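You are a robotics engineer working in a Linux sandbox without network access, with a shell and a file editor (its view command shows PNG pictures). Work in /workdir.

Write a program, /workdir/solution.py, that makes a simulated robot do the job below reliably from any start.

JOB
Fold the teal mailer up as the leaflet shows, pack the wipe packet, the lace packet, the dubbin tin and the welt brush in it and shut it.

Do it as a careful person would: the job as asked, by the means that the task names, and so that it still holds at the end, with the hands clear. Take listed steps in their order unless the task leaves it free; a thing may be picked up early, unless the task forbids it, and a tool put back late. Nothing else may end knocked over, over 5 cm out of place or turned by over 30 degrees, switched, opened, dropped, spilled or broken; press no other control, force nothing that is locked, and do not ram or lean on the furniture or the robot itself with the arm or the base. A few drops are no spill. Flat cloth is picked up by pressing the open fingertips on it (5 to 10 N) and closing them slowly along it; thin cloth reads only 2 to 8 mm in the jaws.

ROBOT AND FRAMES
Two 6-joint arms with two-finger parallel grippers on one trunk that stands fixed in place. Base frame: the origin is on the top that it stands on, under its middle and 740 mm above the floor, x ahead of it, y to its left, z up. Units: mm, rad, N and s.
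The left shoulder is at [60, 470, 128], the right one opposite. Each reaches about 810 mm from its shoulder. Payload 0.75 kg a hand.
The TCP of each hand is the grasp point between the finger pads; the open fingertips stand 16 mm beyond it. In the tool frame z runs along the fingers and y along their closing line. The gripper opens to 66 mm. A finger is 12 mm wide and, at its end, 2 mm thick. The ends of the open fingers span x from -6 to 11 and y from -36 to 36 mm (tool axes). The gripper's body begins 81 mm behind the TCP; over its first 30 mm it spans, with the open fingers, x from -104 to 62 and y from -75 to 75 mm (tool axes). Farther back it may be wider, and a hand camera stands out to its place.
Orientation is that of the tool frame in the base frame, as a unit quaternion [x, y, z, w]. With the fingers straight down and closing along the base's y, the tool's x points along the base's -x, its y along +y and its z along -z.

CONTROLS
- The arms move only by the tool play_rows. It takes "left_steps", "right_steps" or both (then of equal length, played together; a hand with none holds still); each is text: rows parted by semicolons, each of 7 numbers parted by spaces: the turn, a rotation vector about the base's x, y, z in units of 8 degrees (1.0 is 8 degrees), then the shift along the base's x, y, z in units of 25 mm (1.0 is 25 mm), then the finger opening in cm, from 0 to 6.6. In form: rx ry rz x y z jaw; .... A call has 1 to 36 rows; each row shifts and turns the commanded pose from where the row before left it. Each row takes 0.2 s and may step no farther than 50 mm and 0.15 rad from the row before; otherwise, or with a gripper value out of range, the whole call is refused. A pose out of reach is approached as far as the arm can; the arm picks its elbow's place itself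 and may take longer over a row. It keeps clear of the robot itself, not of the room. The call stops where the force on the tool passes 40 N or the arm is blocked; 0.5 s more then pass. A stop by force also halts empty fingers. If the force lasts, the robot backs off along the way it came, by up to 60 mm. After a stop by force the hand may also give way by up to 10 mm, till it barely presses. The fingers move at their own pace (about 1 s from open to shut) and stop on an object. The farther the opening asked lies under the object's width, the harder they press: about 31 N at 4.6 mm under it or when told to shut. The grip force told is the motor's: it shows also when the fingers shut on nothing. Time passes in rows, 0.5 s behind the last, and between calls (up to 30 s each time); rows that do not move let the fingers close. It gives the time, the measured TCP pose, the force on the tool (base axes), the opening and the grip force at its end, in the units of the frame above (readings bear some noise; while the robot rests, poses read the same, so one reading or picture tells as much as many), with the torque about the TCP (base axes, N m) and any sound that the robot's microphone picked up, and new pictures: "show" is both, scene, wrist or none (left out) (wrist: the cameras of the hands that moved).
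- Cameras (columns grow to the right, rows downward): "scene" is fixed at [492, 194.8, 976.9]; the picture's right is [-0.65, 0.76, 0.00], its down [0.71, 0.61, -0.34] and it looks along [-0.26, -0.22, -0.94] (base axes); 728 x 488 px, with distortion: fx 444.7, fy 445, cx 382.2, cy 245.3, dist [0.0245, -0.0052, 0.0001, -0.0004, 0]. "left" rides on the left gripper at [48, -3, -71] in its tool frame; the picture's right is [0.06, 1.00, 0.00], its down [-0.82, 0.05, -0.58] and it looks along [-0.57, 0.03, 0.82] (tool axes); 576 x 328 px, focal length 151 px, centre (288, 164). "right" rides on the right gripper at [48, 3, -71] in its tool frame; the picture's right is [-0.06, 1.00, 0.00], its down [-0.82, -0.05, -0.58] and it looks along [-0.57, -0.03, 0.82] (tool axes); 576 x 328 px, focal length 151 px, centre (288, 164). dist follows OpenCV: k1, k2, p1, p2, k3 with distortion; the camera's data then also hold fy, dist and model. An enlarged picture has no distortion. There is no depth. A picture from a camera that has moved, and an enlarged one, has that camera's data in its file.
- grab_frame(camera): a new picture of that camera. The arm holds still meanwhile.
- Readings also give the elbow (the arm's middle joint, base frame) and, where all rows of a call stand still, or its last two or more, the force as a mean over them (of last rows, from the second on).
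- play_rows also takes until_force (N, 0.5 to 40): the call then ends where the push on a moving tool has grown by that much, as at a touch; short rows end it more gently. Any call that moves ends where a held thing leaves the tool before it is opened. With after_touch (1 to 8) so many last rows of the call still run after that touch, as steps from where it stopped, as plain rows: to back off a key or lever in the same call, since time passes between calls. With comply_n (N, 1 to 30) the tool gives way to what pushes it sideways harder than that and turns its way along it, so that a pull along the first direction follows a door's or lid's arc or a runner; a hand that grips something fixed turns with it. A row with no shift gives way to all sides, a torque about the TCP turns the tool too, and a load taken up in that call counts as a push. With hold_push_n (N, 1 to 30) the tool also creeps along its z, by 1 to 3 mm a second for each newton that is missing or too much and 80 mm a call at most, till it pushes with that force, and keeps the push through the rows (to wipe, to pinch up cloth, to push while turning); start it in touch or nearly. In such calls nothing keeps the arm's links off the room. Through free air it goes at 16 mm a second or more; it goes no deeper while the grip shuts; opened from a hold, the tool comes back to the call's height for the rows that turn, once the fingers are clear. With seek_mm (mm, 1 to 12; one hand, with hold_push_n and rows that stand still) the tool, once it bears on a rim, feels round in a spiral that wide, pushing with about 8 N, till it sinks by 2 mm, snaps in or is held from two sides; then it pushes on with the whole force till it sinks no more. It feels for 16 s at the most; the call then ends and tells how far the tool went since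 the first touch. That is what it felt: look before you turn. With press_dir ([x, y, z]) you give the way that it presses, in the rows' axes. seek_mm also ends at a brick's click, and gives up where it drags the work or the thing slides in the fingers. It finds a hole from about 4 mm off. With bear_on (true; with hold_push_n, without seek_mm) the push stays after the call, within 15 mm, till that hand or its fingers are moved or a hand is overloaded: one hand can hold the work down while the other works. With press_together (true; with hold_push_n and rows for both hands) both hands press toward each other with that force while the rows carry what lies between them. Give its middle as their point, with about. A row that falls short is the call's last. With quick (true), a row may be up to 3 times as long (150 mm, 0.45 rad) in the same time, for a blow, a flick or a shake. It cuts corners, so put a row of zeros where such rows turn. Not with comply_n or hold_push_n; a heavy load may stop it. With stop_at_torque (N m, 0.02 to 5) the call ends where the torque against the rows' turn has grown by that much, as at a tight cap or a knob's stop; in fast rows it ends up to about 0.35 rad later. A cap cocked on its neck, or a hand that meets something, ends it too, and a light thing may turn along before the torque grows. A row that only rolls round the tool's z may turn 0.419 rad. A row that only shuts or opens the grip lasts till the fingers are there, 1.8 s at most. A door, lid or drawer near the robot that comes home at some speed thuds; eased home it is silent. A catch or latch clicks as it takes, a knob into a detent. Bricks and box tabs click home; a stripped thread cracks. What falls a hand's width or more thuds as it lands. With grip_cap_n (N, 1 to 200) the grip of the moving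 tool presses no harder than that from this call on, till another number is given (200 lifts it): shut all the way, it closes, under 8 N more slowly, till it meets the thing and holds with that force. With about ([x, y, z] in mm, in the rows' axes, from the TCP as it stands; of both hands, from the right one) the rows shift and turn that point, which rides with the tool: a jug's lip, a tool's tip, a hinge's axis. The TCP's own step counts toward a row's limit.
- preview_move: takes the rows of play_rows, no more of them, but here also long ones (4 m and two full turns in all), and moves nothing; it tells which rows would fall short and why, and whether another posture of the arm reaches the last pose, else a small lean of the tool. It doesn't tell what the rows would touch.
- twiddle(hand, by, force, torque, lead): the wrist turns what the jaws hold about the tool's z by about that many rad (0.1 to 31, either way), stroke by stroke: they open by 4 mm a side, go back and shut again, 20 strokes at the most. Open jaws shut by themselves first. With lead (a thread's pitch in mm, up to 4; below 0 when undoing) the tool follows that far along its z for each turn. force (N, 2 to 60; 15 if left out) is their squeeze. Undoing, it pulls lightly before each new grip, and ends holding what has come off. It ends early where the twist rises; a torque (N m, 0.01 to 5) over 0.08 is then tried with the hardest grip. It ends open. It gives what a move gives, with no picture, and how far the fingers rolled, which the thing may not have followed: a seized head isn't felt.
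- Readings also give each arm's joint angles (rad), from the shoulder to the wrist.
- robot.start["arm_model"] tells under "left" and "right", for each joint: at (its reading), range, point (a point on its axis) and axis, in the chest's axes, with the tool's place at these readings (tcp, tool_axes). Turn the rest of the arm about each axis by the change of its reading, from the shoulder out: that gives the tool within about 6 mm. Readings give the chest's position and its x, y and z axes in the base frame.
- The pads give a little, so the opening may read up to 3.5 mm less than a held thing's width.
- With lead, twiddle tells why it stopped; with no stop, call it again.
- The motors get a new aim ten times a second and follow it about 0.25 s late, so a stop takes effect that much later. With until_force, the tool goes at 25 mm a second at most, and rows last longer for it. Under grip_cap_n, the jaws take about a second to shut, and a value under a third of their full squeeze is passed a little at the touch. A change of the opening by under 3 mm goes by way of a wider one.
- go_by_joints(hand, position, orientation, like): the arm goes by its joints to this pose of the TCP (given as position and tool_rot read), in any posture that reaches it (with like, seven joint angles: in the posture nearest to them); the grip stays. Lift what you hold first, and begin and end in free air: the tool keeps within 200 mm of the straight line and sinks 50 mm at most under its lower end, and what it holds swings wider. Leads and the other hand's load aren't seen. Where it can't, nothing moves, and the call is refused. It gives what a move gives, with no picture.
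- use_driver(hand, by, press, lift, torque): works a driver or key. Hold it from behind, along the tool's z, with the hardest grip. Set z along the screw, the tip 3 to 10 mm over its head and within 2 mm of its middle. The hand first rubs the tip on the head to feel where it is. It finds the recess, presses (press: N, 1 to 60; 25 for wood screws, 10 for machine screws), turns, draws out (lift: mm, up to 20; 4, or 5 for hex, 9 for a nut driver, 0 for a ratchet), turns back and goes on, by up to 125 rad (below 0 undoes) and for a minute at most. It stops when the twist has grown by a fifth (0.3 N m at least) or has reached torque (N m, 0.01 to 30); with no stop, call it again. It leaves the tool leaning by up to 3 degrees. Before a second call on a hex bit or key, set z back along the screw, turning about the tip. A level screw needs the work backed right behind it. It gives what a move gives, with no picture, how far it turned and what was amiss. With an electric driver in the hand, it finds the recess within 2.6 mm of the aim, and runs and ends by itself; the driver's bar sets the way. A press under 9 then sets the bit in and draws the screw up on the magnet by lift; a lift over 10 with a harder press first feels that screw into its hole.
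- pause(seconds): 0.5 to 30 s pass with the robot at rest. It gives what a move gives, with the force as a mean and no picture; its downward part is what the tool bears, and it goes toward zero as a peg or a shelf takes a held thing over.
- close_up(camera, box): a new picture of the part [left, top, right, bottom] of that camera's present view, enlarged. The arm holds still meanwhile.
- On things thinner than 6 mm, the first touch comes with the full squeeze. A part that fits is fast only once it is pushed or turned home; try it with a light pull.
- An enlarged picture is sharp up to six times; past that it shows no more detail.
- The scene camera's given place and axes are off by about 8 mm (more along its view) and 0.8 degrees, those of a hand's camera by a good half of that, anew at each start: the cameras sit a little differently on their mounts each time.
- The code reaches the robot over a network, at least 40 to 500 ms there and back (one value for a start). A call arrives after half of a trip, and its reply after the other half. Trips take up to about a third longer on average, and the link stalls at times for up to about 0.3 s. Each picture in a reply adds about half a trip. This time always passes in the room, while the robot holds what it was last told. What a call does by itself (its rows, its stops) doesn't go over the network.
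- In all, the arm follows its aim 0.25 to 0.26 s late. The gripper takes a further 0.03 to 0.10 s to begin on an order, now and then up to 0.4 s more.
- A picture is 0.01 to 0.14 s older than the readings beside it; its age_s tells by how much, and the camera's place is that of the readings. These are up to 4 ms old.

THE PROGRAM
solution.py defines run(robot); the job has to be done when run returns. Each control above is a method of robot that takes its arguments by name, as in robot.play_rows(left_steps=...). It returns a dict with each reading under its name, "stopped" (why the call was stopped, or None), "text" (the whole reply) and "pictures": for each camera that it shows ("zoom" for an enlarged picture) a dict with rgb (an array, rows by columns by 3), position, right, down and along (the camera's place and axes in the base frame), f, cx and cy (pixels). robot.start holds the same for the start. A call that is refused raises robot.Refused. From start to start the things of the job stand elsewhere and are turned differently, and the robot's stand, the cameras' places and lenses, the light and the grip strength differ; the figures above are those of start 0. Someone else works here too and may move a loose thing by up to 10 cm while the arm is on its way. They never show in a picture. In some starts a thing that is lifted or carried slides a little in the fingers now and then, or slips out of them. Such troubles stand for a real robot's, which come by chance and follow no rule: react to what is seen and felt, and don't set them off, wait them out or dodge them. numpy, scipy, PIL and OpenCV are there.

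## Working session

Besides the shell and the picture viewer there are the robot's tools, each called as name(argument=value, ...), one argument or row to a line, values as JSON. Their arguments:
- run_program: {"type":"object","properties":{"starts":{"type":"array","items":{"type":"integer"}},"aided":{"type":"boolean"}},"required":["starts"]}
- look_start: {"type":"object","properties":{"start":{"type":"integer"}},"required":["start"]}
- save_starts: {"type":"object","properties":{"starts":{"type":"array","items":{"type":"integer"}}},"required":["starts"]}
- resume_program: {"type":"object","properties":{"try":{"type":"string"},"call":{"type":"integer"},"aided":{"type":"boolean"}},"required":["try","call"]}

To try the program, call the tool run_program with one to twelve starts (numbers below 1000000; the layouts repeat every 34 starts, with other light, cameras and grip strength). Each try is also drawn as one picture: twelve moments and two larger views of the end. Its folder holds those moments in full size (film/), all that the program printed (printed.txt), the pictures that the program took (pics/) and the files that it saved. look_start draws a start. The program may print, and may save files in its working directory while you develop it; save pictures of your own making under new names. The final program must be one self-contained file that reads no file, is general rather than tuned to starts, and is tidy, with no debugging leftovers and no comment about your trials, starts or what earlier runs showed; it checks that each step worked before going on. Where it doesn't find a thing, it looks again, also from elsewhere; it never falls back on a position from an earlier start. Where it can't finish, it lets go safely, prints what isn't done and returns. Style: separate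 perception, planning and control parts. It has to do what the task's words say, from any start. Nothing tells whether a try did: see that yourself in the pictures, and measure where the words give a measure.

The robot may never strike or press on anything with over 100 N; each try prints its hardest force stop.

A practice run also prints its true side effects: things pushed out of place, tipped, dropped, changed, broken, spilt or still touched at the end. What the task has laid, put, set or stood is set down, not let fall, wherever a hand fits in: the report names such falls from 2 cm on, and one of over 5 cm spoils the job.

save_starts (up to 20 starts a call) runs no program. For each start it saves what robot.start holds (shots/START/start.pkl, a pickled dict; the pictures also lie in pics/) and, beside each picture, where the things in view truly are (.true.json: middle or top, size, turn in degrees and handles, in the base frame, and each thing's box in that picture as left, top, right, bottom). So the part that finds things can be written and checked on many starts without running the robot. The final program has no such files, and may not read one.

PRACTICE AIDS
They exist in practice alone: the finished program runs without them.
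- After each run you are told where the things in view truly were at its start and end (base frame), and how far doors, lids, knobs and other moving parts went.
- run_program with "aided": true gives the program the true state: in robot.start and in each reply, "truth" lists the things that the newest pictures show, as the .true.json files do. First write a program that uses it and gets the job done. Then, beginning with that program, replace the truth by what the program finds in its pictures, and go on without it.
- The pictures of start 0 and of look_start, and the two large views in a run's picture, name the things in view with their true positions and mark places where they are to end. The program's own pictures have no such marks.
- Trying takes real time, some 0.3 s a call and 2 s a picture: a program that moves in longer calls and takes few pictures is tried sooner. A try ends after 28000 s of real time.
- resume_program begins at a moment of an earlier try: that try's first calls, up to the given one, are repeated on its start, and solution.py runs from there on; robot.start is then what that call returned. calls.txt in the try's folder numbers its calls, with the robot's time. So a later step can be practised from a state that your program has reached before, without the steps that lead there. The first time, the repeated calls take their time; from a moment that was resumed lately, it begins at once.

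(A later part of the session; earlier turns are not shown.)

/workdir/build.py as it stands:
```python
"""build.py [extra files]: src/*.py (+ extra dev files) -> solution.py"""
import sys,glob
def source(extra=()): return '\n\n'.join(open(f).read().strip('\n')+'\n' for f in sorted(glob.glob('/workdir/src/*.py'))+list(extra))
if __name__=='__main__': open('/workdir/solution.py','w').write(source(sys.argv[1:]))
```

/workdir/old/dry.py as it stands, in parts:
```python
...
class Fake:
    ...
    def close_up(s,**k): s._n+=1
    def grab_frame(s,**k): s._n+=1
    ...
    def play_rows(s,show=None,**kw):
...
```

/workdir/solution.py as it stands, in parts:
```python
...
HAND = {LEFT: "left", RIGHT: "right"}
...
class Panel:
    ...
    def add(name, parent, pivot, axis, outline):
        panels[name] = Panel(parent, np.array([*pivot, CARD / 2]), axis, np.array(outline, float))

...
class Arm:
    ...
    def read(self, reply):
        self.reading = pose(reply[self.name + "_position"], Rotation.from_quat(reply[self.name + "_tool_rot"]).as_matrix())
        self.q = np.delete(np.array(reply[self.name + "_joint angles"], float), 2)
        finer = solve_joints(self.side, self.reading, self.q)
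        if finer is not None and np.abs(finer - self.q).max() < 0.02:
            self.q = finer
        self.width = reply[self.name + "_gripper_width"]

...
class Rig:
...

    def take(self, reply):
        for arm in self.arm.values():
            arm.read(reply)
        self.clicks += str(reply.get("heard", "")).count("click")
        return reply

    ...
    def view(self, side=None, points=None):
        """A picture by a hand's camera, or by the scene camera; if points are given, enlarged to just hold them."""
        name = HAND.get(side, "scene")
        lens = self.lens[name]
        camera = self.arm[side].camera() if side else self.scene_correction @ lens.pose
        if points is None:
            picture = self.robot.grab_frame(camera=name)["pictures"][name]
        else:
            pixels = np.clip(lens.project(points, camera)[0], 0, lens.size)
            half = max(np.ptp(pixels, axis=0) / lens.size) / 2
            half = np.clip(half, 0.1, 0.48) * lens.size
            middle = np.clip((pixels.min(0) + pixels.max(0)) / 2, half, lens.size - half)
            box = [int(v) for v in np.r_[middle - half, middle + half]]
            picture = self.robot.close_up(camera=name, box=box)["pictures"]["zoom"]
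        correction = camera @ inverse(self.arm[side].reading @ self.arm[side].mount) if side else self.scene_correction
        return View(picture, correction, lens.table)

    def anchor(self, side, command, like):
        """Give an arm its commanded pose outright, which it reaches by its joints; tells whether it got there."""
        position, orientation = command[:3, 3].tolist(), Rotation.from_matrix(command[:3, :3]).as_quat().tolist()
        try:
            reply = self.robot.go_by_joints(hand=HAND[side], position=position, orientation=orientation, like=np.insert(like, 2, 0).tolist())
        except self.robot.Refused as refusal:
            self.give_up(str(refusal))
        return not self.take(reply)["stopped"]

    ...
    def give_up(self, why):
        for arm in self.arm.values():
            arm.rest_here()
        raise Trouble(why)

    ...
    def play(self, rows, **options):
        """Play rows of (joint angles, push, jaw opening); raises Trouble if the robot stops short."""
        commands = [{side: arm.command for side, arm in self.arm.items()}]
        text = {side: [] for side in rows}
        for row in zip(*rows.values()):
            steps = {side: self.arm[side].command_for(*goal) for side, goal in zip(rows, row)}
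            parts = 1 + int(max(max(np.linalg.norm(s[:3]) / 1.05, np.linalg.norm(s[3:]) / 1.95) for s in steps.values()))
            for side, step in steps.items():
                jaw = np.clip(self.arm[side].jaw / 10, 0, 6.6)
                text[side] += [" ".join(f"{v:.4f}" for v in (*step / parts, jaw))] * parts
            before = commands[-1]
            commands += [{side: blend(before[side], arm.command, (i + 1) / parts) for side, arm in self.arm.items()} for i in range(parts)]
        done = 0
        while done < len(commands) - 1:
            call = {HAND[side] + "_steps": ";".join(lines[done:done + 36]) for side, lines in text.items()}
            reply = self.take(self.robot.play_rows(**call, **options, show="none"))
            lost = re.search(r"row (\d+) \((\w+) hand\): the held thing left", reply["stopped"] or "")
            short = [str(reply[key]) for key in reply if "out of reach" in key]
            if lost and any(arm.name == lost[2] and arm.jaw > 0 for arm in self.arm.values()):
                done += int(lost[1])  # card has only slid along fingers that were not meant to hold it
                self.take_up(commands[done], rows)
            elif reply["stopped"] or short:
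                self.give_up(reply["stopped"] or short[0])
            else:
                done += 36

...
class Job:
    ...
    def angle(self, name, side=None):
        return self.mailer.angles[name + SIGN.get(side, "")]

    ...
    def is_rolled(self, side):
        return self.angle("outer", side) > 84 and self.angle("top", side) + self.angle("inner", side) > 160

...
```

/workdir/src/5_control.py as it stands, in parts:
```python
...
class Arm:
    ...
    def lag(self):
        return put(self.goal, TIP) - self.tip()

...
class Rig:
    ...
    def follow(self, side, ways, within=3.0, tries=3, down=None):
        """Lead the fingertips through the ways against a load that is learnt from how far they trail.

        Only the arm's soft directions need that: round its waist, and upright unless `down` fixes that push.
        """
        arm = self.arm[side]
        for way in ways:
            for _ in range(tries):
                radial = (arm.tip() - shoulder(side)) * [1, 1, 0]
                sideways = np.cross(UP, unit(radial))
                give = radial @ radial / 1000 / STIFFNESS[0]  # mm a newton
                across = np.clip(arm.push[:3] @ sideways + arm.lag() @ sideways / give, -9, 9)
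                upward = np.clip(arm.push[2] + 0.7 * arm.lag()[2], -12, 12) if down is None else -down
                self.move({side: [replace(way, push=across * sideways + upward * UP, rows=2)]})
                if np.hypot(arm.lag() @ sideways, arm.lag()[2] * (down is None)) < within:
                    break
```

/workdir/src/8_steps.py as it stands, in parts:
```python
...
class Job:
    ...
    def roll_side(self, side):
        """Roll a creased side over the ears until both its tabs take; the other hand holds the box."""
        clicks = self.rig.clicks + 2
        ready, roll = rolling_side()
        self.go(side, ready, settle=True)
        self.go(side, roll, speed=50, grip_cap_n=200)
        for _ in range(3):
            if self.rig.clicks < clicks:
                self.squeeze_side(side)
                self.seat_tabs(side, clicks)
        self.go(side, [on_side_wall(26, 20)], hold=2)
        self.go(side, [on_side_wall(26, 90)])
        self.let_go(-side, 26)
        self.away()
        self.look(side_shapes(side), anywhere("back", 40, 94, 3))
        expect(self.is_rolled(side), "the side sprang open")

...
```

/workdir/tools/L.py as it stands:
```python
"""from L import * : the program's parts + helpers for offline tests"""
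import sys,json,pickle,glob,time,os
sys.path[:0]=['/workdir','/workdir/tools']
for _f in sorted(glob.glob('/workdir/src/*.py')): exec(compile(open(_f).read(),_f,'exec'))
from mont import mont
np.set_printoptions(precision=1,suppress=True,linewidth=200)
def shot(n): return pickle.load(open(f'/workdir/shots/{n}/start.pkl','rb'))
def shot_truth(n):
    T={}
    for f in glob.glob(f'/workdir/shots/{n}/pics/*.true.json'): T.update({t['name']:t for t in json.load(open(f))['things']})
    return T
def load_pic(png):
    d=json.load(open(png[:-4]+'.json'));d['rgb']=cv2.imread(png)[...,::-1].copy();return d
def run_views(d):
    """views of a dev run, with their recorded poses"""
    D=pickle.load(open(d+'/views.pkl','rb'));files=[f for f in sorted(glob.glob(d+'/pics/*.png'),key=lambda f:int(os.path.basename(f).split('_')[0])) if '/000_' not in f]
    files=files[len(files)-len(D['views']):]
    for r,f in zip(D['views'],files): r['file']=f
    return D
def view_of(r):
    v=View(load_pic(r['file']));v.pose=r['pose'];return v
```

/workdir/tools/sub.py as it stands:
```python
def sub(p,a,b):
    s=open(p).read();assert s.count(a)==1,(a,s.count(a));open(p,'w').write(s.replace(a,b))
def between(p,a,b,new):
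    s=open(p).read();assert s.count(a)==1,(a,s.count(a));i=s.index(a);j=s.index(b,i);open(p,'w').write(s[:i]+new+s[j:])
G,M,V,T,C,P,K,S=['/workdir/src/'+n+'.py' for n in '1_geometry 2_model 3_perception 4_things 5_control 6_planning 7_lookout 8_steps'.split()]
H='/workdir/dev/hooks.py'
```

```bash
cd /workdir; cat > tools/ed1.py <<'EOF'
from sub import *
sub(S,'''self.angle("outer", side) > 84''','''self.angle("outer", side) > 78''')
sub(C,'''    def take(self, reply):''','''    def call(self, control, **arguments):
        try:
            return control(**arguments)
        except self.robot.Refused as refusal:
            self.give_up(str(refusal))

    def take(self, reply):''')
sub(C,'''self.robot.grab_frame(camera=name)''','''self.call(self.robot.grab_frame, camera=name)''')
sub(C,'''self.robot.close_up(camera=name, box=box)''','''self.call(self.robot.close_up, camera=name, box=box)''')
between(C,'''        try:
            reply = self.robot.go_by_joints(''','''        return not self.take(reply)["stopped"]''','''        like = np.insert(like, 2, 0).tolist()
        reply = self.call(self.robot.go_by_joints, hand=HAND[side], position=position, orientation=orientation, like=like)
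''')
sub(C,'''            call = {HAND[side] + "_steps"''','''            batch = {HAND[side] + "_steps"''')
sub(C,'''self.robot.play_rows(**call, **options, show="none")''','''self.call(self.robot.play_rows, **batch, **options, show="none")''')
EOF
cd tools; python3 ed1.py; cd ..; python3 build.py; python3 -m py_compile solution.py; rm -rf __pycache__; wc -l solution.py; awk 'length>150' solution.py | wc -l; cat > tools/unused.py <<'EOF'
import ast,re,sys
s=open('/workdir/solution.py').read();t=ast.parse(s);names=set()
for n in ast.walk(t):
    if isinstance(n,(ast.FunctionDef,ast.ClassDef)): names.add(n.name)
    elif isinstance(n,ast.Name) and isinstance(n.ctx,ast.Store): names.add(n.id)
    elif isinstance(n,ast.arg): names.add(n.arg)
    elif isinstance(n,ast.alias): names.add(n.asname or n.name)
    elif isinstance(n,ast.Attribute) and isinstance(n.ctx,ast.Store): names.add(n.attr)
print([n for n in names if len(re.findall(r'\b'+re.escape(n)+r'\b',s))<2])
EOF
python3 tools/unused.py; grep -n "down=" solution.py | head; grep -n "follow(" solution.py; cd tools; timeout 500 python3 dry.py 2>&1 | tail -5
```

```text
2179 solution.py
1
['run']
968:    def follow(self, side, ways, within=3.0, tries=3, down=None):
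1197:def on_wing(angles, wing, lid, jaw=0, back=0, down=0, **more):
2089:            self.go(SIDES, [on_wing(angles, wing, lid, down=down) for wing, lid, down in stages], spin=0.5)
2090:        self.go(SIDES, [on_wing(angles, wing, 20, down=3) for wing in (60, 72, 84, 90, 95)], spin=0.5)
2091:        self.go(SIDES, [on_wing(angles, *p, down=3) for p in ((95, 27), (95, 34), (95, 41), (92, 47))], spin=0.4)
968:    def follow(self, side, ways, within=3.0, tries=3, down=None):
2102:        self.rig.follow(RIGHT, [placed(astride_tuck(angles, max(lid, low), tuck), RIGHT, self.mailer.place) for low, tuck in stages])
Traceback (most recent call last):
  File "/workdir/tools/dry.py", line 21, in <module>
    n=int(sys.argv[1]);ALL=len(sys.argv)>2;S=shot(n);T=shot_truth(n)
          ~~~~~~~~^^^
IndexError: list index out of range
```

```bash
cd /workdir; cat > tools/ed1.py <<'EOF'
from sub import *
sub(C,'''def follow(self, side, ways, within=3.0, tries=3, down=None):''','''def follow(self, side, ways):''')
sub(C,'''round its waist, and upright unless `down` fixes that push.''','''round its waist, and upright.''')
sub(C,'''            for _ in range(tries):''','''            for _ in range(3):''')
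sub(C,''', -12, 12) if down is None else -down''',''', -12, 12)''')
sub(C,'''arm.lag()[2] * (down is None)) < within:''','''arm.lag()[2]) < 3:''')
EOF
cd tools; python3 ed1.py; cd ..; python3 build.py; awk 'length>148 {print FILENAME": "FNR": "$0}' src/*.py; cd tools; timeout 500 python3 dry.py 3 2>&1 | tail -5
```

```text
src/6_planning.py: 408:         detours = [(d, -side * bearing, side * turned) for d in (150, 175, 210, 250) for bearing in (1.7, 1.45, 1.2, 0.9) for turned in (0, 0.4, 0.9, 1.5)]
   press_lid:536 r lid 12 tuck 0
   press_lid:538 r lid 0 tuck 0
   press_lid:542 r tuck 9
   shut_lid:559 l mast 21 low 22
   away:66 swing l+r lid 12 tuck 0
```

```bash
cd /workdir; cat > tools/ed1.py <<'EOF'
from sub import *
sub(P,'''        detours = [(d, -side * bearing, side * turned) for d in (150, 175, 210, 250) for bearing in (1.7, 1.45, 1.2, 0.9) for turned in (0, 0.4, 0.9, 1.5)]''','''        options = product((150, 175, 210, 250), (1.7, 1.45, 1.2, 0.9), (0, 0.4, 0.9, 1.5))
        detours = [(distance, -side * bearing, side * turned) for distance, bearing, turned in options]''')
EOF
cd tools; python3 ed1.py; cd ..; python3 build.py; python3 -m py_compile solution.py; rm -rf __pycache__; cp -r src old/src_081; python3 -c "print(2040%34)"; df -h /workdir | tail -1
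```

```text
0
/dev/vda        252G  2.5G   79G   4% /
```

run_program(
  starts=[2040,2041,2042,2043,2044,2045,2046,2047,2048,2049,2050,2051],
  aided=false,
)

```text
start 2040: the program ran to its end; ended at 906 s after 649 calls; force stops 0; side effects: none; picture: runs/081_start2040/film.png
truly, at the start (base frame, mm): teal mailer middle [184.0, -3.0, 2.0], turned 117.0 degrees; wipe packet middle [172.0, 371.0, 9.0], turned -140.0 degrees; teal mailer inside top [180.0, -5.0, 3.0], turned 117.0 degrees; lace packet middle [269.0, 247.0, 9.0], turned -138.0 degrees; dubbin tin middle [244.0, -330.0, 9.0], turned -134.0 degrees; welt brush middle [137.0, -298.0, 10.0], turned -66.0 degrees; teal mailer front wall middle [263.0, 38.0, 2.0], turned to 0.0 degrees (shut 90.0, open 0.0); teal mailer right front ear middle [207.0, 145.0, 2.0], turned to -0.0 degrees (shut 90.0, open 0.0); teal mailer left outer wall middle [243.0, -118.0, 2.0], turned to -0.0 degrees (shut 90.0, open 0.0); teal mailer left wall top middle [258.0, -148.0, 2.0], turned to 0.0 degrees (shut 90.0, open 0.0); teal mailer left front ear middle [318.0, -71.0, 2.0], turned to -0.0 degrees (shut 90.0, open 0.0); teal mailer left inner wall middle [273.0, -178.0, 2.0], turned to 0.0 degrees (shut 90.0, open 0.0); teal mailer left back ear middle [161.0, -151.0, 2.0], turned to 0.0 degrees (shut 90.0, open 0.0); teal mailer right outer wall middle [125.0, 112.0, 2.0], turned to -0.0 degrees (shut 90.0, open 0.0); teal mailer right wall top middle [110.0, 142.0, 2.0], turned to 0.0 degrees (shut 90.0, open 0.0); teal mailer right inner wall middle [94.0, 171.0, 2.0], turned to 0.0 degrees (shut 90.0, open 0.0)
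truly, at the end (base frame, mm): teal mailer middle [163.0, 4.0, 2.0], turned 82.0 degrees; wipe packet middle [155.0, -24.0, 12.0], turned 172.0 degrees; teal mailer inside top [159.0, 5.0, 3.0], turned 82.0 degrees; lace packet middle [162.0, 34.0, 12.0], turned 172.0 degrees; teal mailer right wall top middle [176.0, 98.0, 63.0], turned to 89.1 degrees (shut 90.0, open 0.0); teal mailer left wall top middle [150.0, -90.0, 63.0], turned to 89.1 degrees (shut 90.0, open 0.0); teal mailer left front ear middle [185.0, -95.0, 33.0], turned to 89.5 degrees (shut 90.0, open 0.0); teal mailer right outer wall middle [176.0, 102.0, 32.0], turned to 89.5 degrees (shut 90.0, open 0.0); teal mailer right lid wing middle [168.0, 92.0, 39.0], turned to 88.9 degrees (shut 90.0, open 0.0); teal mailer right back ear middle [140.0, 103.0, 33.0], turned to 89.5 degrees (shut 90.0, open 0.0); teal mailer right front ear middle [211.0, 93.0, 33.0], turned to 89.5 degrees (shut 90.0, open 0.0); teal mailer right inner wall middle [175.0, 95.0, 33.0], turned to 90.2 degrees (shut 90.0, open 0.0); teal mailer left outer wall middle [149.0, -94.0, 32.0], turned to 89.5 degrees (shut 90.0, open 0.0); teal mailer left inner wall middle [150.0, -87.0, 33.0], turned to 90.2 degrees (shut 90.0, open 0.0); teal mailer left lid wing middle [144.0, -82.0, 39.0], turned to 88.9 degrees (shut 90.0, open 0.0); teal mailer left back ear middle [114.0, -85.0, 33.0], turned to 89.5 degrees (shut 90.0, open 0.0)
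truly, parts that move: teal mailer front wall turns from 90 (shut) to 0 (open) degrees: 0 at the start, 0 to 160.8 on the way, 84.5 at the end; teal mailer right front ear turns from 90 (shut) to 0 (open) degrees: -0 at the start, -76.3 to 131.3 on the way, 89.5 at the end; teal mailer left outer wall turns from 90 (shut) to 0 (open) degrees: -0 at the start, -0 to 90.2 on the way, 89.5 at the end; teal mailer left wall top turns from 90 (shut) to 0 (open) degrees: 0 at the start, 0 to 89.5 on the way, 89.1 at the end; teal mailer left front ear turns from 90 (shut) to 0 (open) degrees: -0 at the start, -76.3 to 140.1 on the way, 89.5 at the end; teal mailer left inner wall turns from 90 (shut) to 0 (open) degrees: 0 at the start, 0 to 111.1 on the way, 90.2 at the end; teal mailer left back ear turns from 90 (shut) to 0 (open) degrees: 0 at the start, 0 to 93.3 on the way, 89.5 at the end; teal mailer right outer wall turns from 90 (shut) to 0 (open) degrees: -0 at the start, -0.1 to 90.4 on the way, 89.5 at the end
The mailer is folded, packed and shut.

start 2041: the program ran to its end; ended at 889 s after 658 calls; force stops 0; side effects: none; picture: runs/081_start2041/film.png
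truly, at the start (base frame, mm): teal mailer middle [239.0, -37.0, 2.0], turned 81.0 degrees; wipe packet middle [6.0, 264.0, 9.0], turned -32.0 degrees; teal mailer inside top [235.0, -36.0, 3.0], turned 81.0 degrees; lace packet middle [312.0, 249.0, 9.0], turned 15.0 degrees; dubbin tin middle [249.0, -357.0, 9.0], turned -164.0 degrees; welt brush middle [26.0, -283.0, 10.0], turned 63.0 degrees; teal mailer right front ear middle [345.0, 69.0, 2.0], turned to -0.0 degrees (shut 90.0, open 0.0); teal mailer right outer wall middle [259.0, 91.0, 2.0], turned to -0.0 degrees (shut 90.0, open 0.0); teal mailer front wall middle [327.0, -50.0, 2.0], turned to 0.0 degrees (shut 90.0, open 0.0); teal mailer right wall top middle [264.0, 124.0, 2.0], turned to 0.0 degrees (shut 90.0, open 0.0); teal mailer left front ear middle [307.0, -170.0, 2.0], turned to -0.0 degrees (shut 90.0, open 0.0); teal mailer right inner wall middle [269.0, 157.0, 2.0], turned to 0.0 degrees (shut 90.0, open 0.0); teal mailer left outer wall middle [219.0, -164.0, 2.0], turned to -0.0 degrees (shut 90.0, open 0.0); teal mailer left wall top middle [214.0, -198.0, 2.0], turned to 0.0 degrees (shut 90.0, open 0.0); teal mailer left inner wall middle [209.0, -230.0, 2.0], turned to 0.0 degrees (shut 90.0, open 0.0); teal mailer right back ear middle [170.0, 97.0, 2.0], turned to 0.0 degrees (shut 90.0, open 0.0)
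truly, at the end (base frame, mm): teal mailer middle [176.0, 3.0, 2.0], turned 86.0 degrees; teal mailer inside top [172.0, 4.0, 3.0], turned 86.0 degrees; lace packet middle [173.0, 33.0, 12.0], turned -4.0 degrees; teal mailer right wall top middle [182.0, 99.0, 63.0], turned to 88.1 degrees (shut 90.0, open 0.0); teal mailer left wall top middle [170.0, -92.0, 63.0], turned to 87.9 degrees (shut 90.0, open 0.0); teal mailer right outer wall middle [183.0, 102.0, 32.0], turned to 89.5 degrees (shut 90.0, open 0.0); teal mailer right front ear middle [218.0, 96.0, 33.0], turned to 89.5 degrees (shut 90.0, open 0.0); teal mailer right inner wall middle [182.0, 95.0, 33.0], turned to 91.3 degrees (shut 90.0, open 0.0); teal mailer left front ear middle [206.0, -94.0, 33.0], turned to 89.5 degrees (shut 90.0, open 0.0); teal mailer right back ear middle [147.0, 101.0, 33.0], turned to 89.5 degrees (shut 90.0, open 0.0); teal mailer left outer wall middle [170.0, -95.0, 32.0], turned to 89.5 degrees (shut 90.0, open 0.0); teal mailer left lid wing middle [164.0, -83.0, 41.0], turned to 88.9 degrees (shut 90.0, open 0.0); teal mailer left inner wall middle [170.0, -88.0, 33.0], turned to 91.4 degrees (shut 90.0, open 0.0); teal mailer left back ear middle [134.0, -89.0, 33.0], turned to 89.5 degrees (shut 90.0, open 0.0); teal mailer lid middle [169.0, 4.0, 63.0], turned to 94.9 degrees (shut 90.0, open 0.0); teal mailer tuck flap middle [229.0, 0.0, 37.0], turned to 83.1 degrees (shut 90.0, open 0.0)
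truly, parts that move: teal mailer right front ear turns from 90 (shut) to 0 (open) degrees: -0 at the start, -73.7 to 130.9 on the way, 89.5 at the end; teal mailer right outer wall turns from 90 (shut) to 0 (open) degrees: -0 at the start, -0 to 90.2 on the way, 89.5 at the end; teal mailer front wall turns from 90 (shut) to 0 (open) degrees: 0 at the start, 0 to 160.4 on the way, 84.2 at the end; teal mailer right wall top turns from 90 (shut) to 0 (open) degrees: 0 at the start, 0 to 90.7 on the way, 88.1 at the end; teal mailer left front ear turns from 90 (shut) to 0 (open) degrees: -0 at the start, -73.7 to 126 on the way, 89.5 at the end; teal mailer right inner wall turns from 90 (shut) to 0 (open) degrees: 0 at the start, 0 to 106.9 on the way, 91.3 at the end; teal mailer left outer wall turns from 90 (shut) to 0 (open) degrees: -0 at the start, -0.3 to 90 on the way, 89.5 at the end; teal mailer left wall top turns from 90 (shut) to 0 (open) degrees: 0 at the start, 0 to 88.1 on the way, 87.9 at the end
fold the front wall: the front wall stayed flat
The mailer is folded, packed and shut.

start 2042: the program ran to its end; ended at 900 s after 649 calls; force stops 0; side effects: none; picture: runs/081_start2042/film.png
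truly, at the start (base frame, mm): teal mailer middle [213.0, 105.0, 2.0], turned 89.0 degrees; wipe packet middle [5.0, 303.0, 9.0], turned -147.0 degrees; teal mailer inside top [209.0, 105.0, 3.0], turned 89.0 degrees; lace packet middle [230.0, 488.0, 9.0], turned 103.0 degrees; dubbin tin middle [295.0, -185.0, 9.0], turned 44.0 degrees; welt brush middle [23.0, -152.0, 10.0], turned -140.0 degrees; teal mailer left front ear middle [299.0, -18.0, 2.0], turned to -0.0 degrees (shut 90.0, open 0.0); teal mailer left outer wall middle [210.0, -24.0, 2.0], turned to -0.0 degrees (shut 90.0, open 0.0); teal mailer left wall top middle [210.0, -58.0, 2.0], turned to 0.0 degrees (shut 90.0, open 0.0); teal mailer front wall middle [302.0, 104.0, 2.0], turned to 0.0 degrees (shut 90.0, open 0.0); teal mailer left inner wall middle [209.0, -91.0, 2.0], turned to 0.0 degrees (shut 90.0, open 0.0); teal mailer left back ear middle [122.0, -14.0, 2.0], turned to 0.0 degrees (shut 90.0, open 0.0); teal mailer back wall middle [123.0, 107.0, 2.0], turned to -0.0 degrees (shut 90.0, open 0.0); teal mailer right front ear middle [303.0, 225.0, 2.0], turned to -0.0 degrees (shut 90.0, open 0.0); teal mailer right outer wall middle [215.0, 234.0, 2.0], turned to -0.0 degrees (shut 90.0, open 0.0); teal mailer left lid wing middle [32.0, -1.0, 2.0], turned to 0.0 degrees (shut 90.0, open 0.0)
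truly, at the end (base frame, mm): teal mailer middle [173.0, 0.0, 2.0], turned 87.0 degrees; lace packet middle [169.0, 29.0, 12.0], turned 177.0 degrees; dubbin tin middle [168.0, -31.0, 29.0], turned 24.0 degrees; teal mailer right wall top middle [179.0, 95.0, 63.0], turned to 88.7 degrees (shut 90.0, open 0.0); teal mailer left wall top middle [167.0, -95.0, 63.0], turned to 88.4 degrees (shut 90.0, open 0.0); teal mailer left front ear middle [203.0, -97.0, 33.0], turned to 89.5 degrees (shut 90.0, open 0.0); teal mailer left outer wall middle [167.0, -99.0, 32.0], turned to 89.5 degrees (shut 90.0, open 0.0); teal mailer right outer wall middle [179.0, 98.0, 32.0], turned to 89.5 degrees (shut 90.0, open 0.0); teal mailer right front ear middle [214.0, 93.0, 33.0], turned to 89.5 degrees (shut 90.0, open 0.0); teal mailer right lid wing middle [171.0, 87.0, 39.0], turned to 88.9 degrees (shut 90.0, open 0.0); teal mailer left lid wing middle [161.0, -87.0, 39.0], turned to 88.9 degrees (shut 90.0, open 0.0); teal mailer left inner wall middle [168.0, -92.0, 33.0], turned to 90.9 degrees (shut 90.0, open 0.0); teal mailer right inner wall middle [178.0, 91.0, 33.0], turned to 90.6 degrees (shut 90.0, open 0.0); teal mailer right back ear middle [143.0, 97.0, 33.0], turned to 89.5 degrees (shut 90.0, open 0.0); teal mailer left back ear middle [132.0, -93.0, 33.0], turned to 89.5 degrees (shut 90.0, open 0.0); teal mailer lid middle [165.0, 0.0, 62.0], turned to 96.1 degrees (shut 90.0, open 0.0)
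truly, parts that move: teal mailer left front ear turns from 90 (shut) to 0 (open) degrees: -0 at the start, -77.6 to 141.9 on the way, 89.5 at the end; teal mailer left outer wall turns from 90 (shut) to 0 (open) degrees: -0 at the start, -0.1 to 90 on the way, 89.5 at the end; teal mailer left wall top turns from 90 (shut) to 0 (open) degrees: 0 at the start, 0 to 88.8 on the way, 88.4 at the end; teal mailer front wall turns from 90 (shut) to 0 (open) degrees: 0 at the start, 0 to 161.2 on the way, 85 at the end; teal mailer left inner wall turns from 90 (shut) to 0 (open) degrees: 0 at the start, 0 to 110.2 on the way, 90.9 at the end; teal mailer left back ear turns from 90 (shut) to 0 (open) degrees: 0 at the start, 0 to 91.8 on the way, 89.5 at the end; teal mailer back wall turns from 90 (shut) to 0 (open) degrees: -0 at the start, -0.3 to 90.8 on the way, 84.2 at the end; teal mailer right front ear turns from 90 (shut) to 0 (open) degrees: -0 at the start, -77.6 to 131 on the way, 89.5 at the end
The mailer is folded, packed and shut.

start 2043: the program ran to its end; ended at 865 s after 647 calls; force stops 0; side effects: none; picture: runs/081_start2043/film.png
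truly, at the start (base frame, mm): teal mailer middle [362.0, 10.0, 2.0], turned 106.0 degrees; wipe packet middle [382.0, 429.0, 9.0], turned 127.0 degrees; teal mailer inside top [358.0, 9.0, 3.0], turned 106.0 degrees; lace packet middle [366.0, 320.0, 9.0], turned 166.0 degrees; dubbin tin middle [418.0, -331.0, 9.0], turned 132.0 degrees; welt brush middle [201.0, -234.0, 10.0], turned -21.0 degrees; teal mailer left wall top middle [408.0, -146.0, 2.0], turned to 0.0 degrees (shut 90.0, open 0.0); teal mailer left inner wall middle [417.0, -178.0, 2.0], turned to 0.0 degrees (shut 90.0, open 0.0); teal mailer left outer wall middle [398.0, -114.0, 2.0], turned to -0.0 degrees (shut 90.0, open 0.0); teal mailer left back ear middle [312.0, -131.0, 2.0], turned to 0.0 degrees (shut 90.0, open 0.0); teal mailer left front ear middle [481.0, -82.0, 2.0], turned to -0.0 degrees (shut 90.0, open 0.0); teal mailer left lid wing middle [222.0, -145.0, 2.0], turned to 0.0 degrees (shut 90.0, open 0.0); teal mailer right wall top middle [316.0, 166.0, 2.0], turned to 0.0 degrees (shut 90.0, open 0.0); teal mailer right outer wall middle [326.0, 134.0, 2.0], turned to -0.0 degrees (shut 90.0, open 0.0); teal mailer right inner wall middle [307.0, 198.0, 2.0], turned to 0.0 degrees (shut 90.0, open 0.0); teal mailer back wall middle [276.0, -15.0, 2.0], turned to -0.0 degrees (shut 90.0, open 0.0)
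truly, at the end (base frame, mm): teal mailer middle [175.0, 7.0, 2.0], turned 87.0 degrees; wipe packet middle [168.0, -22.0, 12.0], turned 176.0 degrees; lace packet middle [172.0, 39.0, 12.0], turned 177.0 degrees; teal mailer right wall top middle [179.0, 103.0, 63.0], turned to 88.4 degrees (shut 90.0, open 0.0); teal mailer left wall top middle [170.0, -88.0, 63.0], turned to 88.1 degrees (shut 90.0, open 0.0); teal mailer right outer wall middle [180.0, 106.0, 32.0], turned to 89.5 degrees (shut 90.0, open 0.0); teal mailer right lid wing middle [173.0, 95.0, 41.0], turned to 88.9 degrees (shut 90.0, open 0.0); teal mailer right front ear middle [215.0, 101.0, 33.0], turned to 89.5 degrees (shut 90.0, open 0.0); teal mailer left front ear middle [206.0, -89.0, 33.0], turned to 89.5 degrees (shut 90.0, open 0.0); teal mailer right inner wall middle [179.0, 99.0, 33.0], turned to 90.9 degrees (shut 90.0, open 0.0); teal mailer left outer wall middle [170.0, -91.0, 32.0], turned to 89.5 degrees (shut 90.0, open 0.0); teal mailer right back ear middle [144.0, 104.0, 33.0], turned to 89.5 degrees (shut 90.0, open 0.0); teal mailer left lid wing middle [164.0, -80.0, 41.0], turned to 88.9 degrees (shut 90.0, open 0.0); teal mailer left inner wall middle [170.0, -84.0, 33.0], turned to 91.2 degrees (shut 90.0, open 0.0); teal mailer left back ear middle [134.0, -86.0, 33.0], turned to 89.5 degrees (shut 90.0, open 0.0); teal mailer lid middle [167.0, 8.0, 63.0], turned to 94.8 degrees (shut 90.0, open 0.0)
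truly, parts that move: teal mailer left wall top turns from 90 (shut) to 0 (open) degrees: 0 at the start, 0 to 88.3 on the way, 88.1 at the end; teal mailer left inner wall turns from 90 (shut) to 0 (open) degrees: 0 at the start, 0 to 110.9 on the way, 91.2 at the end; teal mailer left outer wall turns from 90 (shut) to 0 (open) degrees: -0 at the start, -0 to 90 on the way, 89.5 at the end; teal mailer left back ear turns from 90 (shut) to 0 (open) degrees: 0 at the start, 0 to 92.5 on the way, 89.5 at the end; teal mailer left front ear turns from 90 (shut) to 0 (open) degrees: -0 at the start, -76.5 to 140 on the way, 89.5 at the end; teal mailer left lid wing turns from 90 (shut) to 0 (open) degrees: 0 at the start, -0.6 to 94.4 on the way, 88.9 at the end; teal mailer right wall top turns from 90 (shut) to 0 (open) degrees: 0 at the start, 0 to 96.6 on the way, 88.4 at the end; teal mailer right outer wall turns from 90 (shut) to 0 (open) degrees: -0 at the start, -0 to 90 on the way, 89.5 at the end
The mailer is folded, packed and shut.

start 2044: the program ran to its end; ended at 864 s after 598 calls; force stops 0; side effects: none; picture: runs/081_start2044/film.png
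truly, at the start (base frame, mm): teal mailer middle [276.0, -26.0, 2.0], turned 79.0 degrees; wipe packet middle [125.0, 261.0, 9.0], turned 140.0 degrees; teal mailer inside top [272.0, -25.0, 3.0], turned 79.0 degrees; lace packet middle [288.0, 295.0, 9.0], turned 145.0 degrees; dubbin tin middle [311.0, -313.0, 9.0], turned -9.0 degrees; welt brush middle [91.0, -290.0, 10.0], turned -165.0 degrees; teal mailer right outer wall middle [301.0, 101.0, 2.0], turned to -0.0 degrees (shut 90.0, open 0.0); teal mailer right front ear middle [386.0, 76.0, 2.0], turned to -0.0 degrees (shut 90.0, open 0.0); teal mailer right wall top middle [308.0, 134.0, 2.0], turned to 0.0 degrees (shut 90.0, open 0.0); teal mailer left front ear middle [339.0, -162.0, 2.0], turned to -0.0 degrees (shut 90.0, open 0.0); teal mailer right inner wall middle [314.0, 166.0, 2.0], turned to 0.0 degrees (shut 90.0, open 0.0); teal mailer left outer wall middle [251.0, -153.0, 2.0], turned to -0.0 degrees (shut 90.0, open 0.0); teal mailer left wall top middle [244.0, -186.0, 2.0], turned to 0.0 degrees (shut 90.0, open 0.0); teal mailer left inner wall middle [238.0, -218.0, 2.0], turned to 0.0 degrees (shut 90.0, open 0.0); teal mailer front wall middle [363.0, -43.0, 2.0], turned to 0.0 degrees (shut 90.0, open 0.0); teal mailer right back ear middle [213.0, 110.0, 2.0], turned to 0.0 degrees (shut 90.0, open 0.0)
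truly, at the end (base frame, mm): teal mailer middle [178.0, 6.0, 2.0], turned 86.0 degrees; wipe packet middle [170.0, -25.0, 12.0], turned 177.0 degrees; teal mailer inside top [174.0, 7.0, 3.0], turned 86.0 degrees; lace packet middle [173.0, 37.0, 12.0], turned 177.0 degrees; dubbin tin middle [171.0, -25.0, 29.0], turned -12.0 degrees; teal mailer right wall top middle [184.0, 101.0, 63.0], turned to 88.7 degrees (shut 90.0, open 0.0); teal mailer left wall top middle [171.0, -89.0, 63.0], turned to 88.5 degrees (shut 90.0, open 0.0); teal mailer right outer wall middle [184.0, 105.0, 32.0], turned to 89.5 degrees (shut 90.0, open 0.0); teal mailer right lid wing middle [177.0, 94.0, 41.0], turned to 88.9 degrees (shut 90.0, open 0.0); teal mailer right inner wall middle [184.0, 98.0, 33.0], turned to 90.6 degrees (shut 90.0, open 0.0); teal mailer right back ear middle [148.0, 104.0, 33.0], turned to 89.5 degrees (shut 90.0, open 0.0); teal mailer right front ear middle [217.0, 99.0, 31.0], turned to 89.5 degrees (shut 90.0, open 0.0); teal mailer left front ear middle [204.0, -91.0, 31.0], turned to 89.5 degrees (shut 90.0, open 0.0); teal mailer left outer wall middle [171.0, -92.0, 32.0], turned to 89.5 degrees (shut 90.0, open 0.0); teal mailer left lid wing middle [166.0, -81.0, 41.0], turned to 88.9 degrees (shut 90.0, open 0.0); teal mailer left inner wall middle [172.0, -85.0, 33.0], turned to 90.8 degrees (shut 90.0, open 0.0)
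truly, parts that move: teal mailer right outer wall turns from 90 (shut) to 0 (open) degrees: -0 at the start, -0.1 to 90.3 on the way, 89.5 at the end; teal mailer right front ear turns from 90 (shut) to 0 (open) degrees: -0 at the start, -78.9 to 141.6 on the way, 89.5 at the end; teal mailer right wall top turns from 90 (shut) to 0 (open) degrees: 0 at the start, 0 to 97.4 on the way, 88.7 at the end; teal mailer left front ear turns from 90 (shut) to 0 (open) degrees: -0 at the start, -78.9 to 132.5 on the way, 89.5 at the end; teal mailer right inner wall turns from 90 (shut) to 0 (open) degrees: 0 at the start, 0 to 110.9 on the way, 90.6 at the end; teal mailer left outer wall turns from 90 (shut) to 0 (open) degrees: -0 at the start, -0 to 90 on the way, 89.5 at the end; teal mailer left wall top turns from 90 (shut) to 0 (open) degrees: 0 at the start, 0 to 88.7 on the way, 88.5 at the end; teal mailer left inner wall turns from 90 (shut) to 0 (open) degrees: 0 at the start, 0 to 110.5 on the way, 90.8 at the end
The mailer is folded, packed and shut.

start 2045: the program ran to its end; ended at 898 s after 624 calls; force stops 0; side effects: none; picture: runs/081_start2045/film.png
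truly, at the start (base frame, mm): teal mailer middle [345.0, 64.0, 2.0], turned 100.0 degrees; wipe packet middle [84.0, 317.0, 9.0], turned 178.0 degrees; teal mailer inside top [341.0, 64.0, 3.0], turned 100.0 degrees; lace packet middle [383.0, 352.0, 9.0], turned -73.0 degrees; dubbin tin middle [229.0, -284.0, 9.0], turned 53.0 degrees; welt brush middle [54.0, -146.0, 10.0], turned 136.0 degrees; teal mailer left outer wall middle [367.0, -63.0, 2.0], turned to -0.0 degrees (shut 90.0, open 0.0); teal mailer left wall top middle [373.0, -96.0, 2.0], turned to 0.0 degrees (shut 90.0, open 0.0); teal mailer left back ear middle [279.0, -70.0, 2.0], turned to 0.0 degrees (shut 90.0, open 0.0); teal mailer left front ear middle [452.0, -40.0, 2.0], turned to -0.0 degrees (shut 90.0, open 0.0); teal mailer back wall middle [256.0, 49.0, 2.0], turned to -0.0 degrees (shut 90.0, open 0.0); teal mailer left inner wall middle [378.0, -129.0, 2.0], turned to 0.0 degrees (shut 90.0, open 0.0); teal mailer front wall middle [432.0, 80.0, 2.0], turned to 0.0 degrees (shut 90.0, open 0.0); teal mailer right inner wall middle [311.0, 258.0, 2.0], turned to 0.0 degrees (shut 90.0, open 0.0); teal mailer right wall top middle [316.0, 225.0, 2.0], turned to 0.0 degrees (shut 90.0, open 0.0); teal mailer right front ear middle [411.0, 199.0, 2.0], turned to -0.0 degrees (shut 90.0, open 0.0)
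truly, at the end (base frame, mm): teal mailer middle [172.0, 1.0, 2.0], turned 86.0 degrees; wipe packet middle [165.0, -28.0, 12.0], turned 176.0 degrees; teal mailer inside top [168.0, 1.0, 3.0], turned 86.0 degrees; lace packet middle [168.0, 32.0, 12.0], turned -4.0 degrees; teal mailer right wall top middle [178.0, 96.0, 63.0], turned to 88.5 degrees (shut 90.0, open 0.0); teal mailer left wall top middle [165.0, -94.0, 63.0], turned to 88.3 degrees (shut 90.0, open 0.0); teal mailer left front ear middle [201.0, -97.0, 33.0], turned to 89.5 degrees (shut 90.0, open 0.0); teal mailer right outer wall middle [179.0, 99.0, 32.0], turned to 89.5 degrees (shut 90.0, open 0.0); teal mailer left outer wall middle [165.0, -98.0, 32.0], turned to 89.5 degrees (shut 90.0, open 0.0); teal mailer right front ear middle [214.0, 93.0, 33.0], turned to 89.5 degrees (shut 90.0, open 0.0); teal mailer right lid wing middle [171.0, 89.0, 39.0], turned to 88.9 degrees (shut 90.0, open 0.0); teal mailer right inner wall middle [178.0, 92.0, 33.0], turned to 90.8 degrees (shut 90.0, open 0.0); teal mailer left lid wing middle [159.0, -86.0, 40.0], turned to 88.9 degrees (shut 90.0, open 0.0); teal mailer left inner wall middle [166.0, -90.0, 33.0], turned to 91.0 degrees (shut 90.0, open 0.0); teal mailer right back ear middle [143.0, 98.0, 33.0], turned to 89.5 degrees (shut 90.0, open 0.0); teal mailer left back ear middle [130.0, -92.0, 33.0], turned to 89.5 degrees (shut 90.0, open 0.0)
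truly, parts that move: teal mailer left outer wall turns from 90 (shut) to 0 (open) degrees: -0 at the start, -0 to 90.2 on the way, 89.5 at the end; teal mailer left wall top turns from 90 (shut) to 0 (open) degrees: 0 at the start, 0 to 88.7 on the way, 88.3 at the end; teal mailer left back ear turns from 90 (shut) to 0 (open) degrees: 0 at the start, 0 to 93.3 on the way, 89.5 at the end; teal mailer left front ear turns from 90 (shut) to 0 (open) degrees: -0 at the start, -76.7 to 131.4 on the way, 89.5 at the end; teal mailer back wall turns from 90 (shut) to 0 (open) degrees: -0 at the start, -0.3 to 89.8 on the way, 84.2 at the end; teal mailer left inner wall turns from 90 (shut) to 0 (open) degrees: 0 at the start, 0 to 111.1 on the way, 91 at the end; teal mailer front wall turns from 90 (shut) to 0 (open) degrees: 0 at the start, 0 to 161 on the way, 84.3 at the end; teal mailer right inner wall turns from 90 (shut) to 0 (open) degrees: 0 at the start, 0 to 110.9 on the way, 90.8 at the end
The mailer is folded, packed and shut.

start 2046: the program ran to its end; ended at 870 s after 636 calls; force stops 0; side effects: none; picture: runs/081_start2046/film.png
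truly, at the start (base frame, mm): teal mailer middle [288.0, -25.0, 2.0], turned 63.0 degrees; wipe packet middle [99.0, 292.0, 9.0], turned -105.0 degrees; teal mailer inside top [285.0, -23.0, 3.0], turned 63.0 degrees; lace packet middle [228.0, 354.0, 9.0], turned 157.0 degrees; dubbin tin middle [73.0, -241.0, 9.0], turned 135.0 degrees; welt brush middle [225.0, -353.0, 10.0], turned 163.0 degrees; teal mailer left front ear middle [312.0, -173.0, 2.0], turned to -0.0 degrees (shut 90.0, open 0.0); teal mailer front wall middle [368.0, -66.0, 2.0], turned to 0.0 degrees (shut 90.0, open 0.0); teal mailer left outer wall middle [229.0, -140.0, 2.0], turned to -0.0 degrees (shut 90.0, open 0.0); teal mailer left wall top middle [214.0, -170.0, 2.0], turned to 0.0 degrees (shut 90.0, open 0.0); teal mailer right back ear middle [265.0, 123.0, 2.0], turned to 0.0 degrees (shut 90.0, open 0.0); teal mailer right wall top middle [363.0, 120.0, 2.0], turned to 0.0 degrees (shut 90.0, open 0.0); teal mailer right inner wall middle [378.0, 150.0, 2.0], turned to 0.0 degrees (shut 90.0, open 0.0); teal mailer right outer wall middle [347.0, 90.0, 2.0], turned to -0.0 degrees (shut 90.0, open 0.0); teal mailer left inner wall middle [199.0, -200.0, 2.0], turned to 0.0 degrees (shut 90.0, open 0.0); teal mailer right front ear middle [422.0, 43.0, 2.0], turned to -0.0 degrees (shut 90.0, open 0.0)
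truly, at the end (base frame, mm): teal mailer middle [165.0, -6.0, 2.0], turned 84.0 degrees; lace packet middle [165.0, 22.0, 12.0], turned 174.0 degrees; teal mailer left wall top middle [156.0, -101.0, 63.0], turned to 88.2 degrees (shut 90.0, open 0.0); teal mailer right wall top middle [175.0, 89.0, 63.0], turned to 88.4 degrees (shut 90.0, open 0.0); teal mailer left front ear middle [191.0, -104.0, 33.0], turned to 89.5 degrees (shut 90.0, open 0.0); teal mailer left outer wall middle [156.0, -104.0, 32.0], turned to 89.5 degrees (shut 90.0, open 0.0); teal mailer left lid wing middle [150.0, -92.0, 39.0], turned to 88.9 degrees (shut 90.0, open 0.0); teal mailer left inner wall middle [156.0, -97.0, 33.0], turned to 91.1 degrees (shut 90.0, open 0.0); teal mailer right outer wall middle [175.0, 92.0, 32.0], turned to 89.5 degrees (shut 90.0, open 0.0); teal mailer right front ear middle [210.0, 85.0, 33.0], turned to 89.5 degrees (shut 90.0, open 0.0); teal mailer right lid wing middle [167.0, 82.0, 39.0], turned to 88.9 degrees (shut 90.0, open 0.0); teal mailer right inner wall middle [174.0, 85.0, 33.0], turned to 90.9 degrees (shut 90.0, open 0.0); teal mailer right back ear middle [139.0, 92.0, 33.0], turned to 89.5 degrees (shut 90.0, open 0.0); teal mailer left back ear middle [120.0, -97.0, 33.0], turned to 89.5 degrees (shut 90.0, open 0.0); teal mailer lid middle [158.0, -5.0, 62.0], turned to 96.4 degrees (shut 90.0, open 0.0); teal mailer tuck flap middle [218.0, -11.0, 34.0], turned to 82.0 degrees (shut 90.0, open 0.0)
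truly, parts that move: teal mailer left front ear turns from 90 (shut) to 0 (open) degrees: -0 at the start, -76.8 to 131.4 on the way, 89.5 at the end; teal mailer front wall turns from 90 (shut) to 0 (open) degrees: 0 at the start, 0 to 161 on the way, 84.6 at the end; teal mailer left outer wall turns from 90 (shut) to 0 (open) degrees: -0 at the start, -0 to 90 on the way, 89.5 at the end; teal mailer left wall top turns from 90 (shut) to 0 (open) degrees: 0 at the start, 0 to 88.6 on the way, 88.2 at the end; teal mailer right back ear turns from 90 (shut) to 0 (open) degrees: 0 at the start, 0 to 89.7 on the way, 89.5 at the end; teal mailer right wall top turns from 90 (shut) to 0 (open) degrees: 0 at the start, 0 to 88.7 on the way, 88.4 at the end; teal mailer right inner wall turns from 90 (shut) to 0 (open) degrees: 0 at the start, 0 to 109.1 on the way, 90.9 at the end; teal mailer right outer wall turns from 90 (shut) to 0 (open) degrees: -0 at the start, -0 to 90.1 on the way, 89.5 at the end
The mailer is folded, packed and shut.

start 2047: the program ran to its end; ended at 979 s after 705 calls; force stops 0; side effects: none; picture: runs/081_start2047/film.png
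truly, at the start (base frame, mm): teal mailer middle [268.0, 94.0, 2.0], turned 85.0 degrees; wipe packet middle [164.0, 317.0, 9.0], turned -22.0 degrees; teal mailer inside top [264.0, 95.0, 3.0], turned 85.0 degrees; lace packet middle [-9.0, 354.0, 9.0], turned 179.0 degrees; dubbin tin middle [207.0, -215.0, 9.0], turned 144.0 degrees; welt brush middle [366.0, -156.0, 10.0], turned -60.0 degrees; teal mailer left outer wall middle [256.0, -34.0, 2.0], turned to -0.0 degrees (shut 90.0, open 0.0); teal mailer left front ear middle [344.0, -35.0, 2.0], turned to -0.0 degrees (shut 90.0, open 0.0); teal mailer left wall top middle [253.0, -68.0, 2.0], turned to 0.0 degrees (shut 90.0, open 0.0); teal mailer front wall middle [357.0, 86.0, 2.0], turned to 0.0 degrees (shut 90.0, open 0.0); teal mailer left inner wall middle [250.0, -101.0, 2.0], turned to 0.0 degrees (shut 90.0, open 0.0); teal mailer left back ear middle [169.0, -18.0, 2.0], turned to 0.0 degrees (shut 90.0, open 0.0); teal mailer back wall middle [179.0, 103.0, 2.0], turned to -0.0 degrees (shut 90.0, open 0.0); teal mailer left lid wing middle [80.0, 2.0, 2.0], turned to 0.0 degrees (shut 90.0, open 0.0); teal mailer right front ear middle [368.0, 206.0, 2.0], turned to -0.0 degrees (shut 90.0, open 0.0); teal mailer right outer wall middle [281.0, 223.0, 2.0], turned to -0.0 degrees (shut 90.0, open 0.0)
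truly, at the end (base frame, mm): teal mailer middle [172.0, 0.0, 2.0], turned 85.0 degrees; wipe packet middle [166.0, -31.0, 12.0], turned -4.0 degrees; teal mailer inside top [168.0, 0.0, 3.0], turned 85.0 degrees; dubbin tin middle [166.0, -32.0, 29.0], turned 110.0 degrees; welt brush middle [172.0, 30.0, 30.0], turned -5.0 degrees; teal mailer left wall top middle [165.0, -95.0, 63.0], turned to 87.8 degrees (shut 90.0, open 0.0); teal mailer right wall top middle [180.0, 95.0, 63.0], turned to 88.1 degrees (shut 90.0, open 0.0); teal mailer left front ear middle [201.0, -98.0, 33.0], turned to 89.5 degrees (shut 90.0, open 0.0); teal mailer left outer wall middle [165.0, -98.0, 32.0], turned to 89.5 degrees (shut 90.0, open 0.0); teal mailer right outer wall middle [180.0, 98.0, 32.0], turned to 89.5 degrees (shut 90.0, open 0.0); teal mailer left inner wall middle [165.0, -91.0, 33.0], turned to 91.6 degrees (shut 90.0, open 0.0); teal mailer left lid wing middle [158.0, -86.0, 39.0], turned to 88.9 degrees (shut 90.0, open 0.0); teal mailer right front ear middle [216.0, 92.0, 33.0], turned to 89.5 degrees (shut 90.0, open 0.0); teal mailer right lid wing middle [172.0, 88.0, 39.0], turned to 88.9 degrees (shut 90.0, open 0.0); teal mailer right inner wall middle [180.0, 91.0, 33.0], turned to 91.3 degrees (shut 90.0, open 0.0); teal mailer right back ear middle [144.0, 98.0, 33.0], turned to 89.5 degrees (shut 90.0, open 0.0)
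truly, parts that move: teal mailer left outer wall turns from 90 (shut) to 0 (open) degrees: -0 at the start, -0 to 90 on the way, 89.5 at the end; teal mailer left front ear turns from 90 (shut) to 0 (open) degrees: -0 at the start, -76.5 to 138.8 on the way, 89.5 at the end; teal mailer left wall top turns from 90 (shut) to 0 (open) degrees: 0 at the start, 0 to 88.1 on the way, 87.8 at the end; teal mailer front wall turns from 90 (shut) to 0 (open) degrees: 0 at the start, 0 to 161 on the way, 84.2 at the end; teal mailer left inner wall turns from 90 (shut) to 0 (open) degrees: 0 at the start, 0 to 111.9 on the way, 91.6 at the end; teal mailer left back ear turns from 90 (shut) to 0 (open) degrees: 0 at the start, 0 to 92 on the way, 89.5 at the end; teal mailer back wall turns from 90 (shut) to 0 (open) degrees: -0 at the start, -0.3 to 90.2 on the way, 84.2 at the end; teal mailer left lid wing turns from 90 (shut) to 0 (open) degrees: 0 at the start, 0 to 94.4 on the way, 88.9 at the end
The mailer is folded, packed and shut.

start 2048: the program ran to its end; ended at 906 s after 672 calls; force stops 0; side effects: none; picture: runs/081_start2048/film.png
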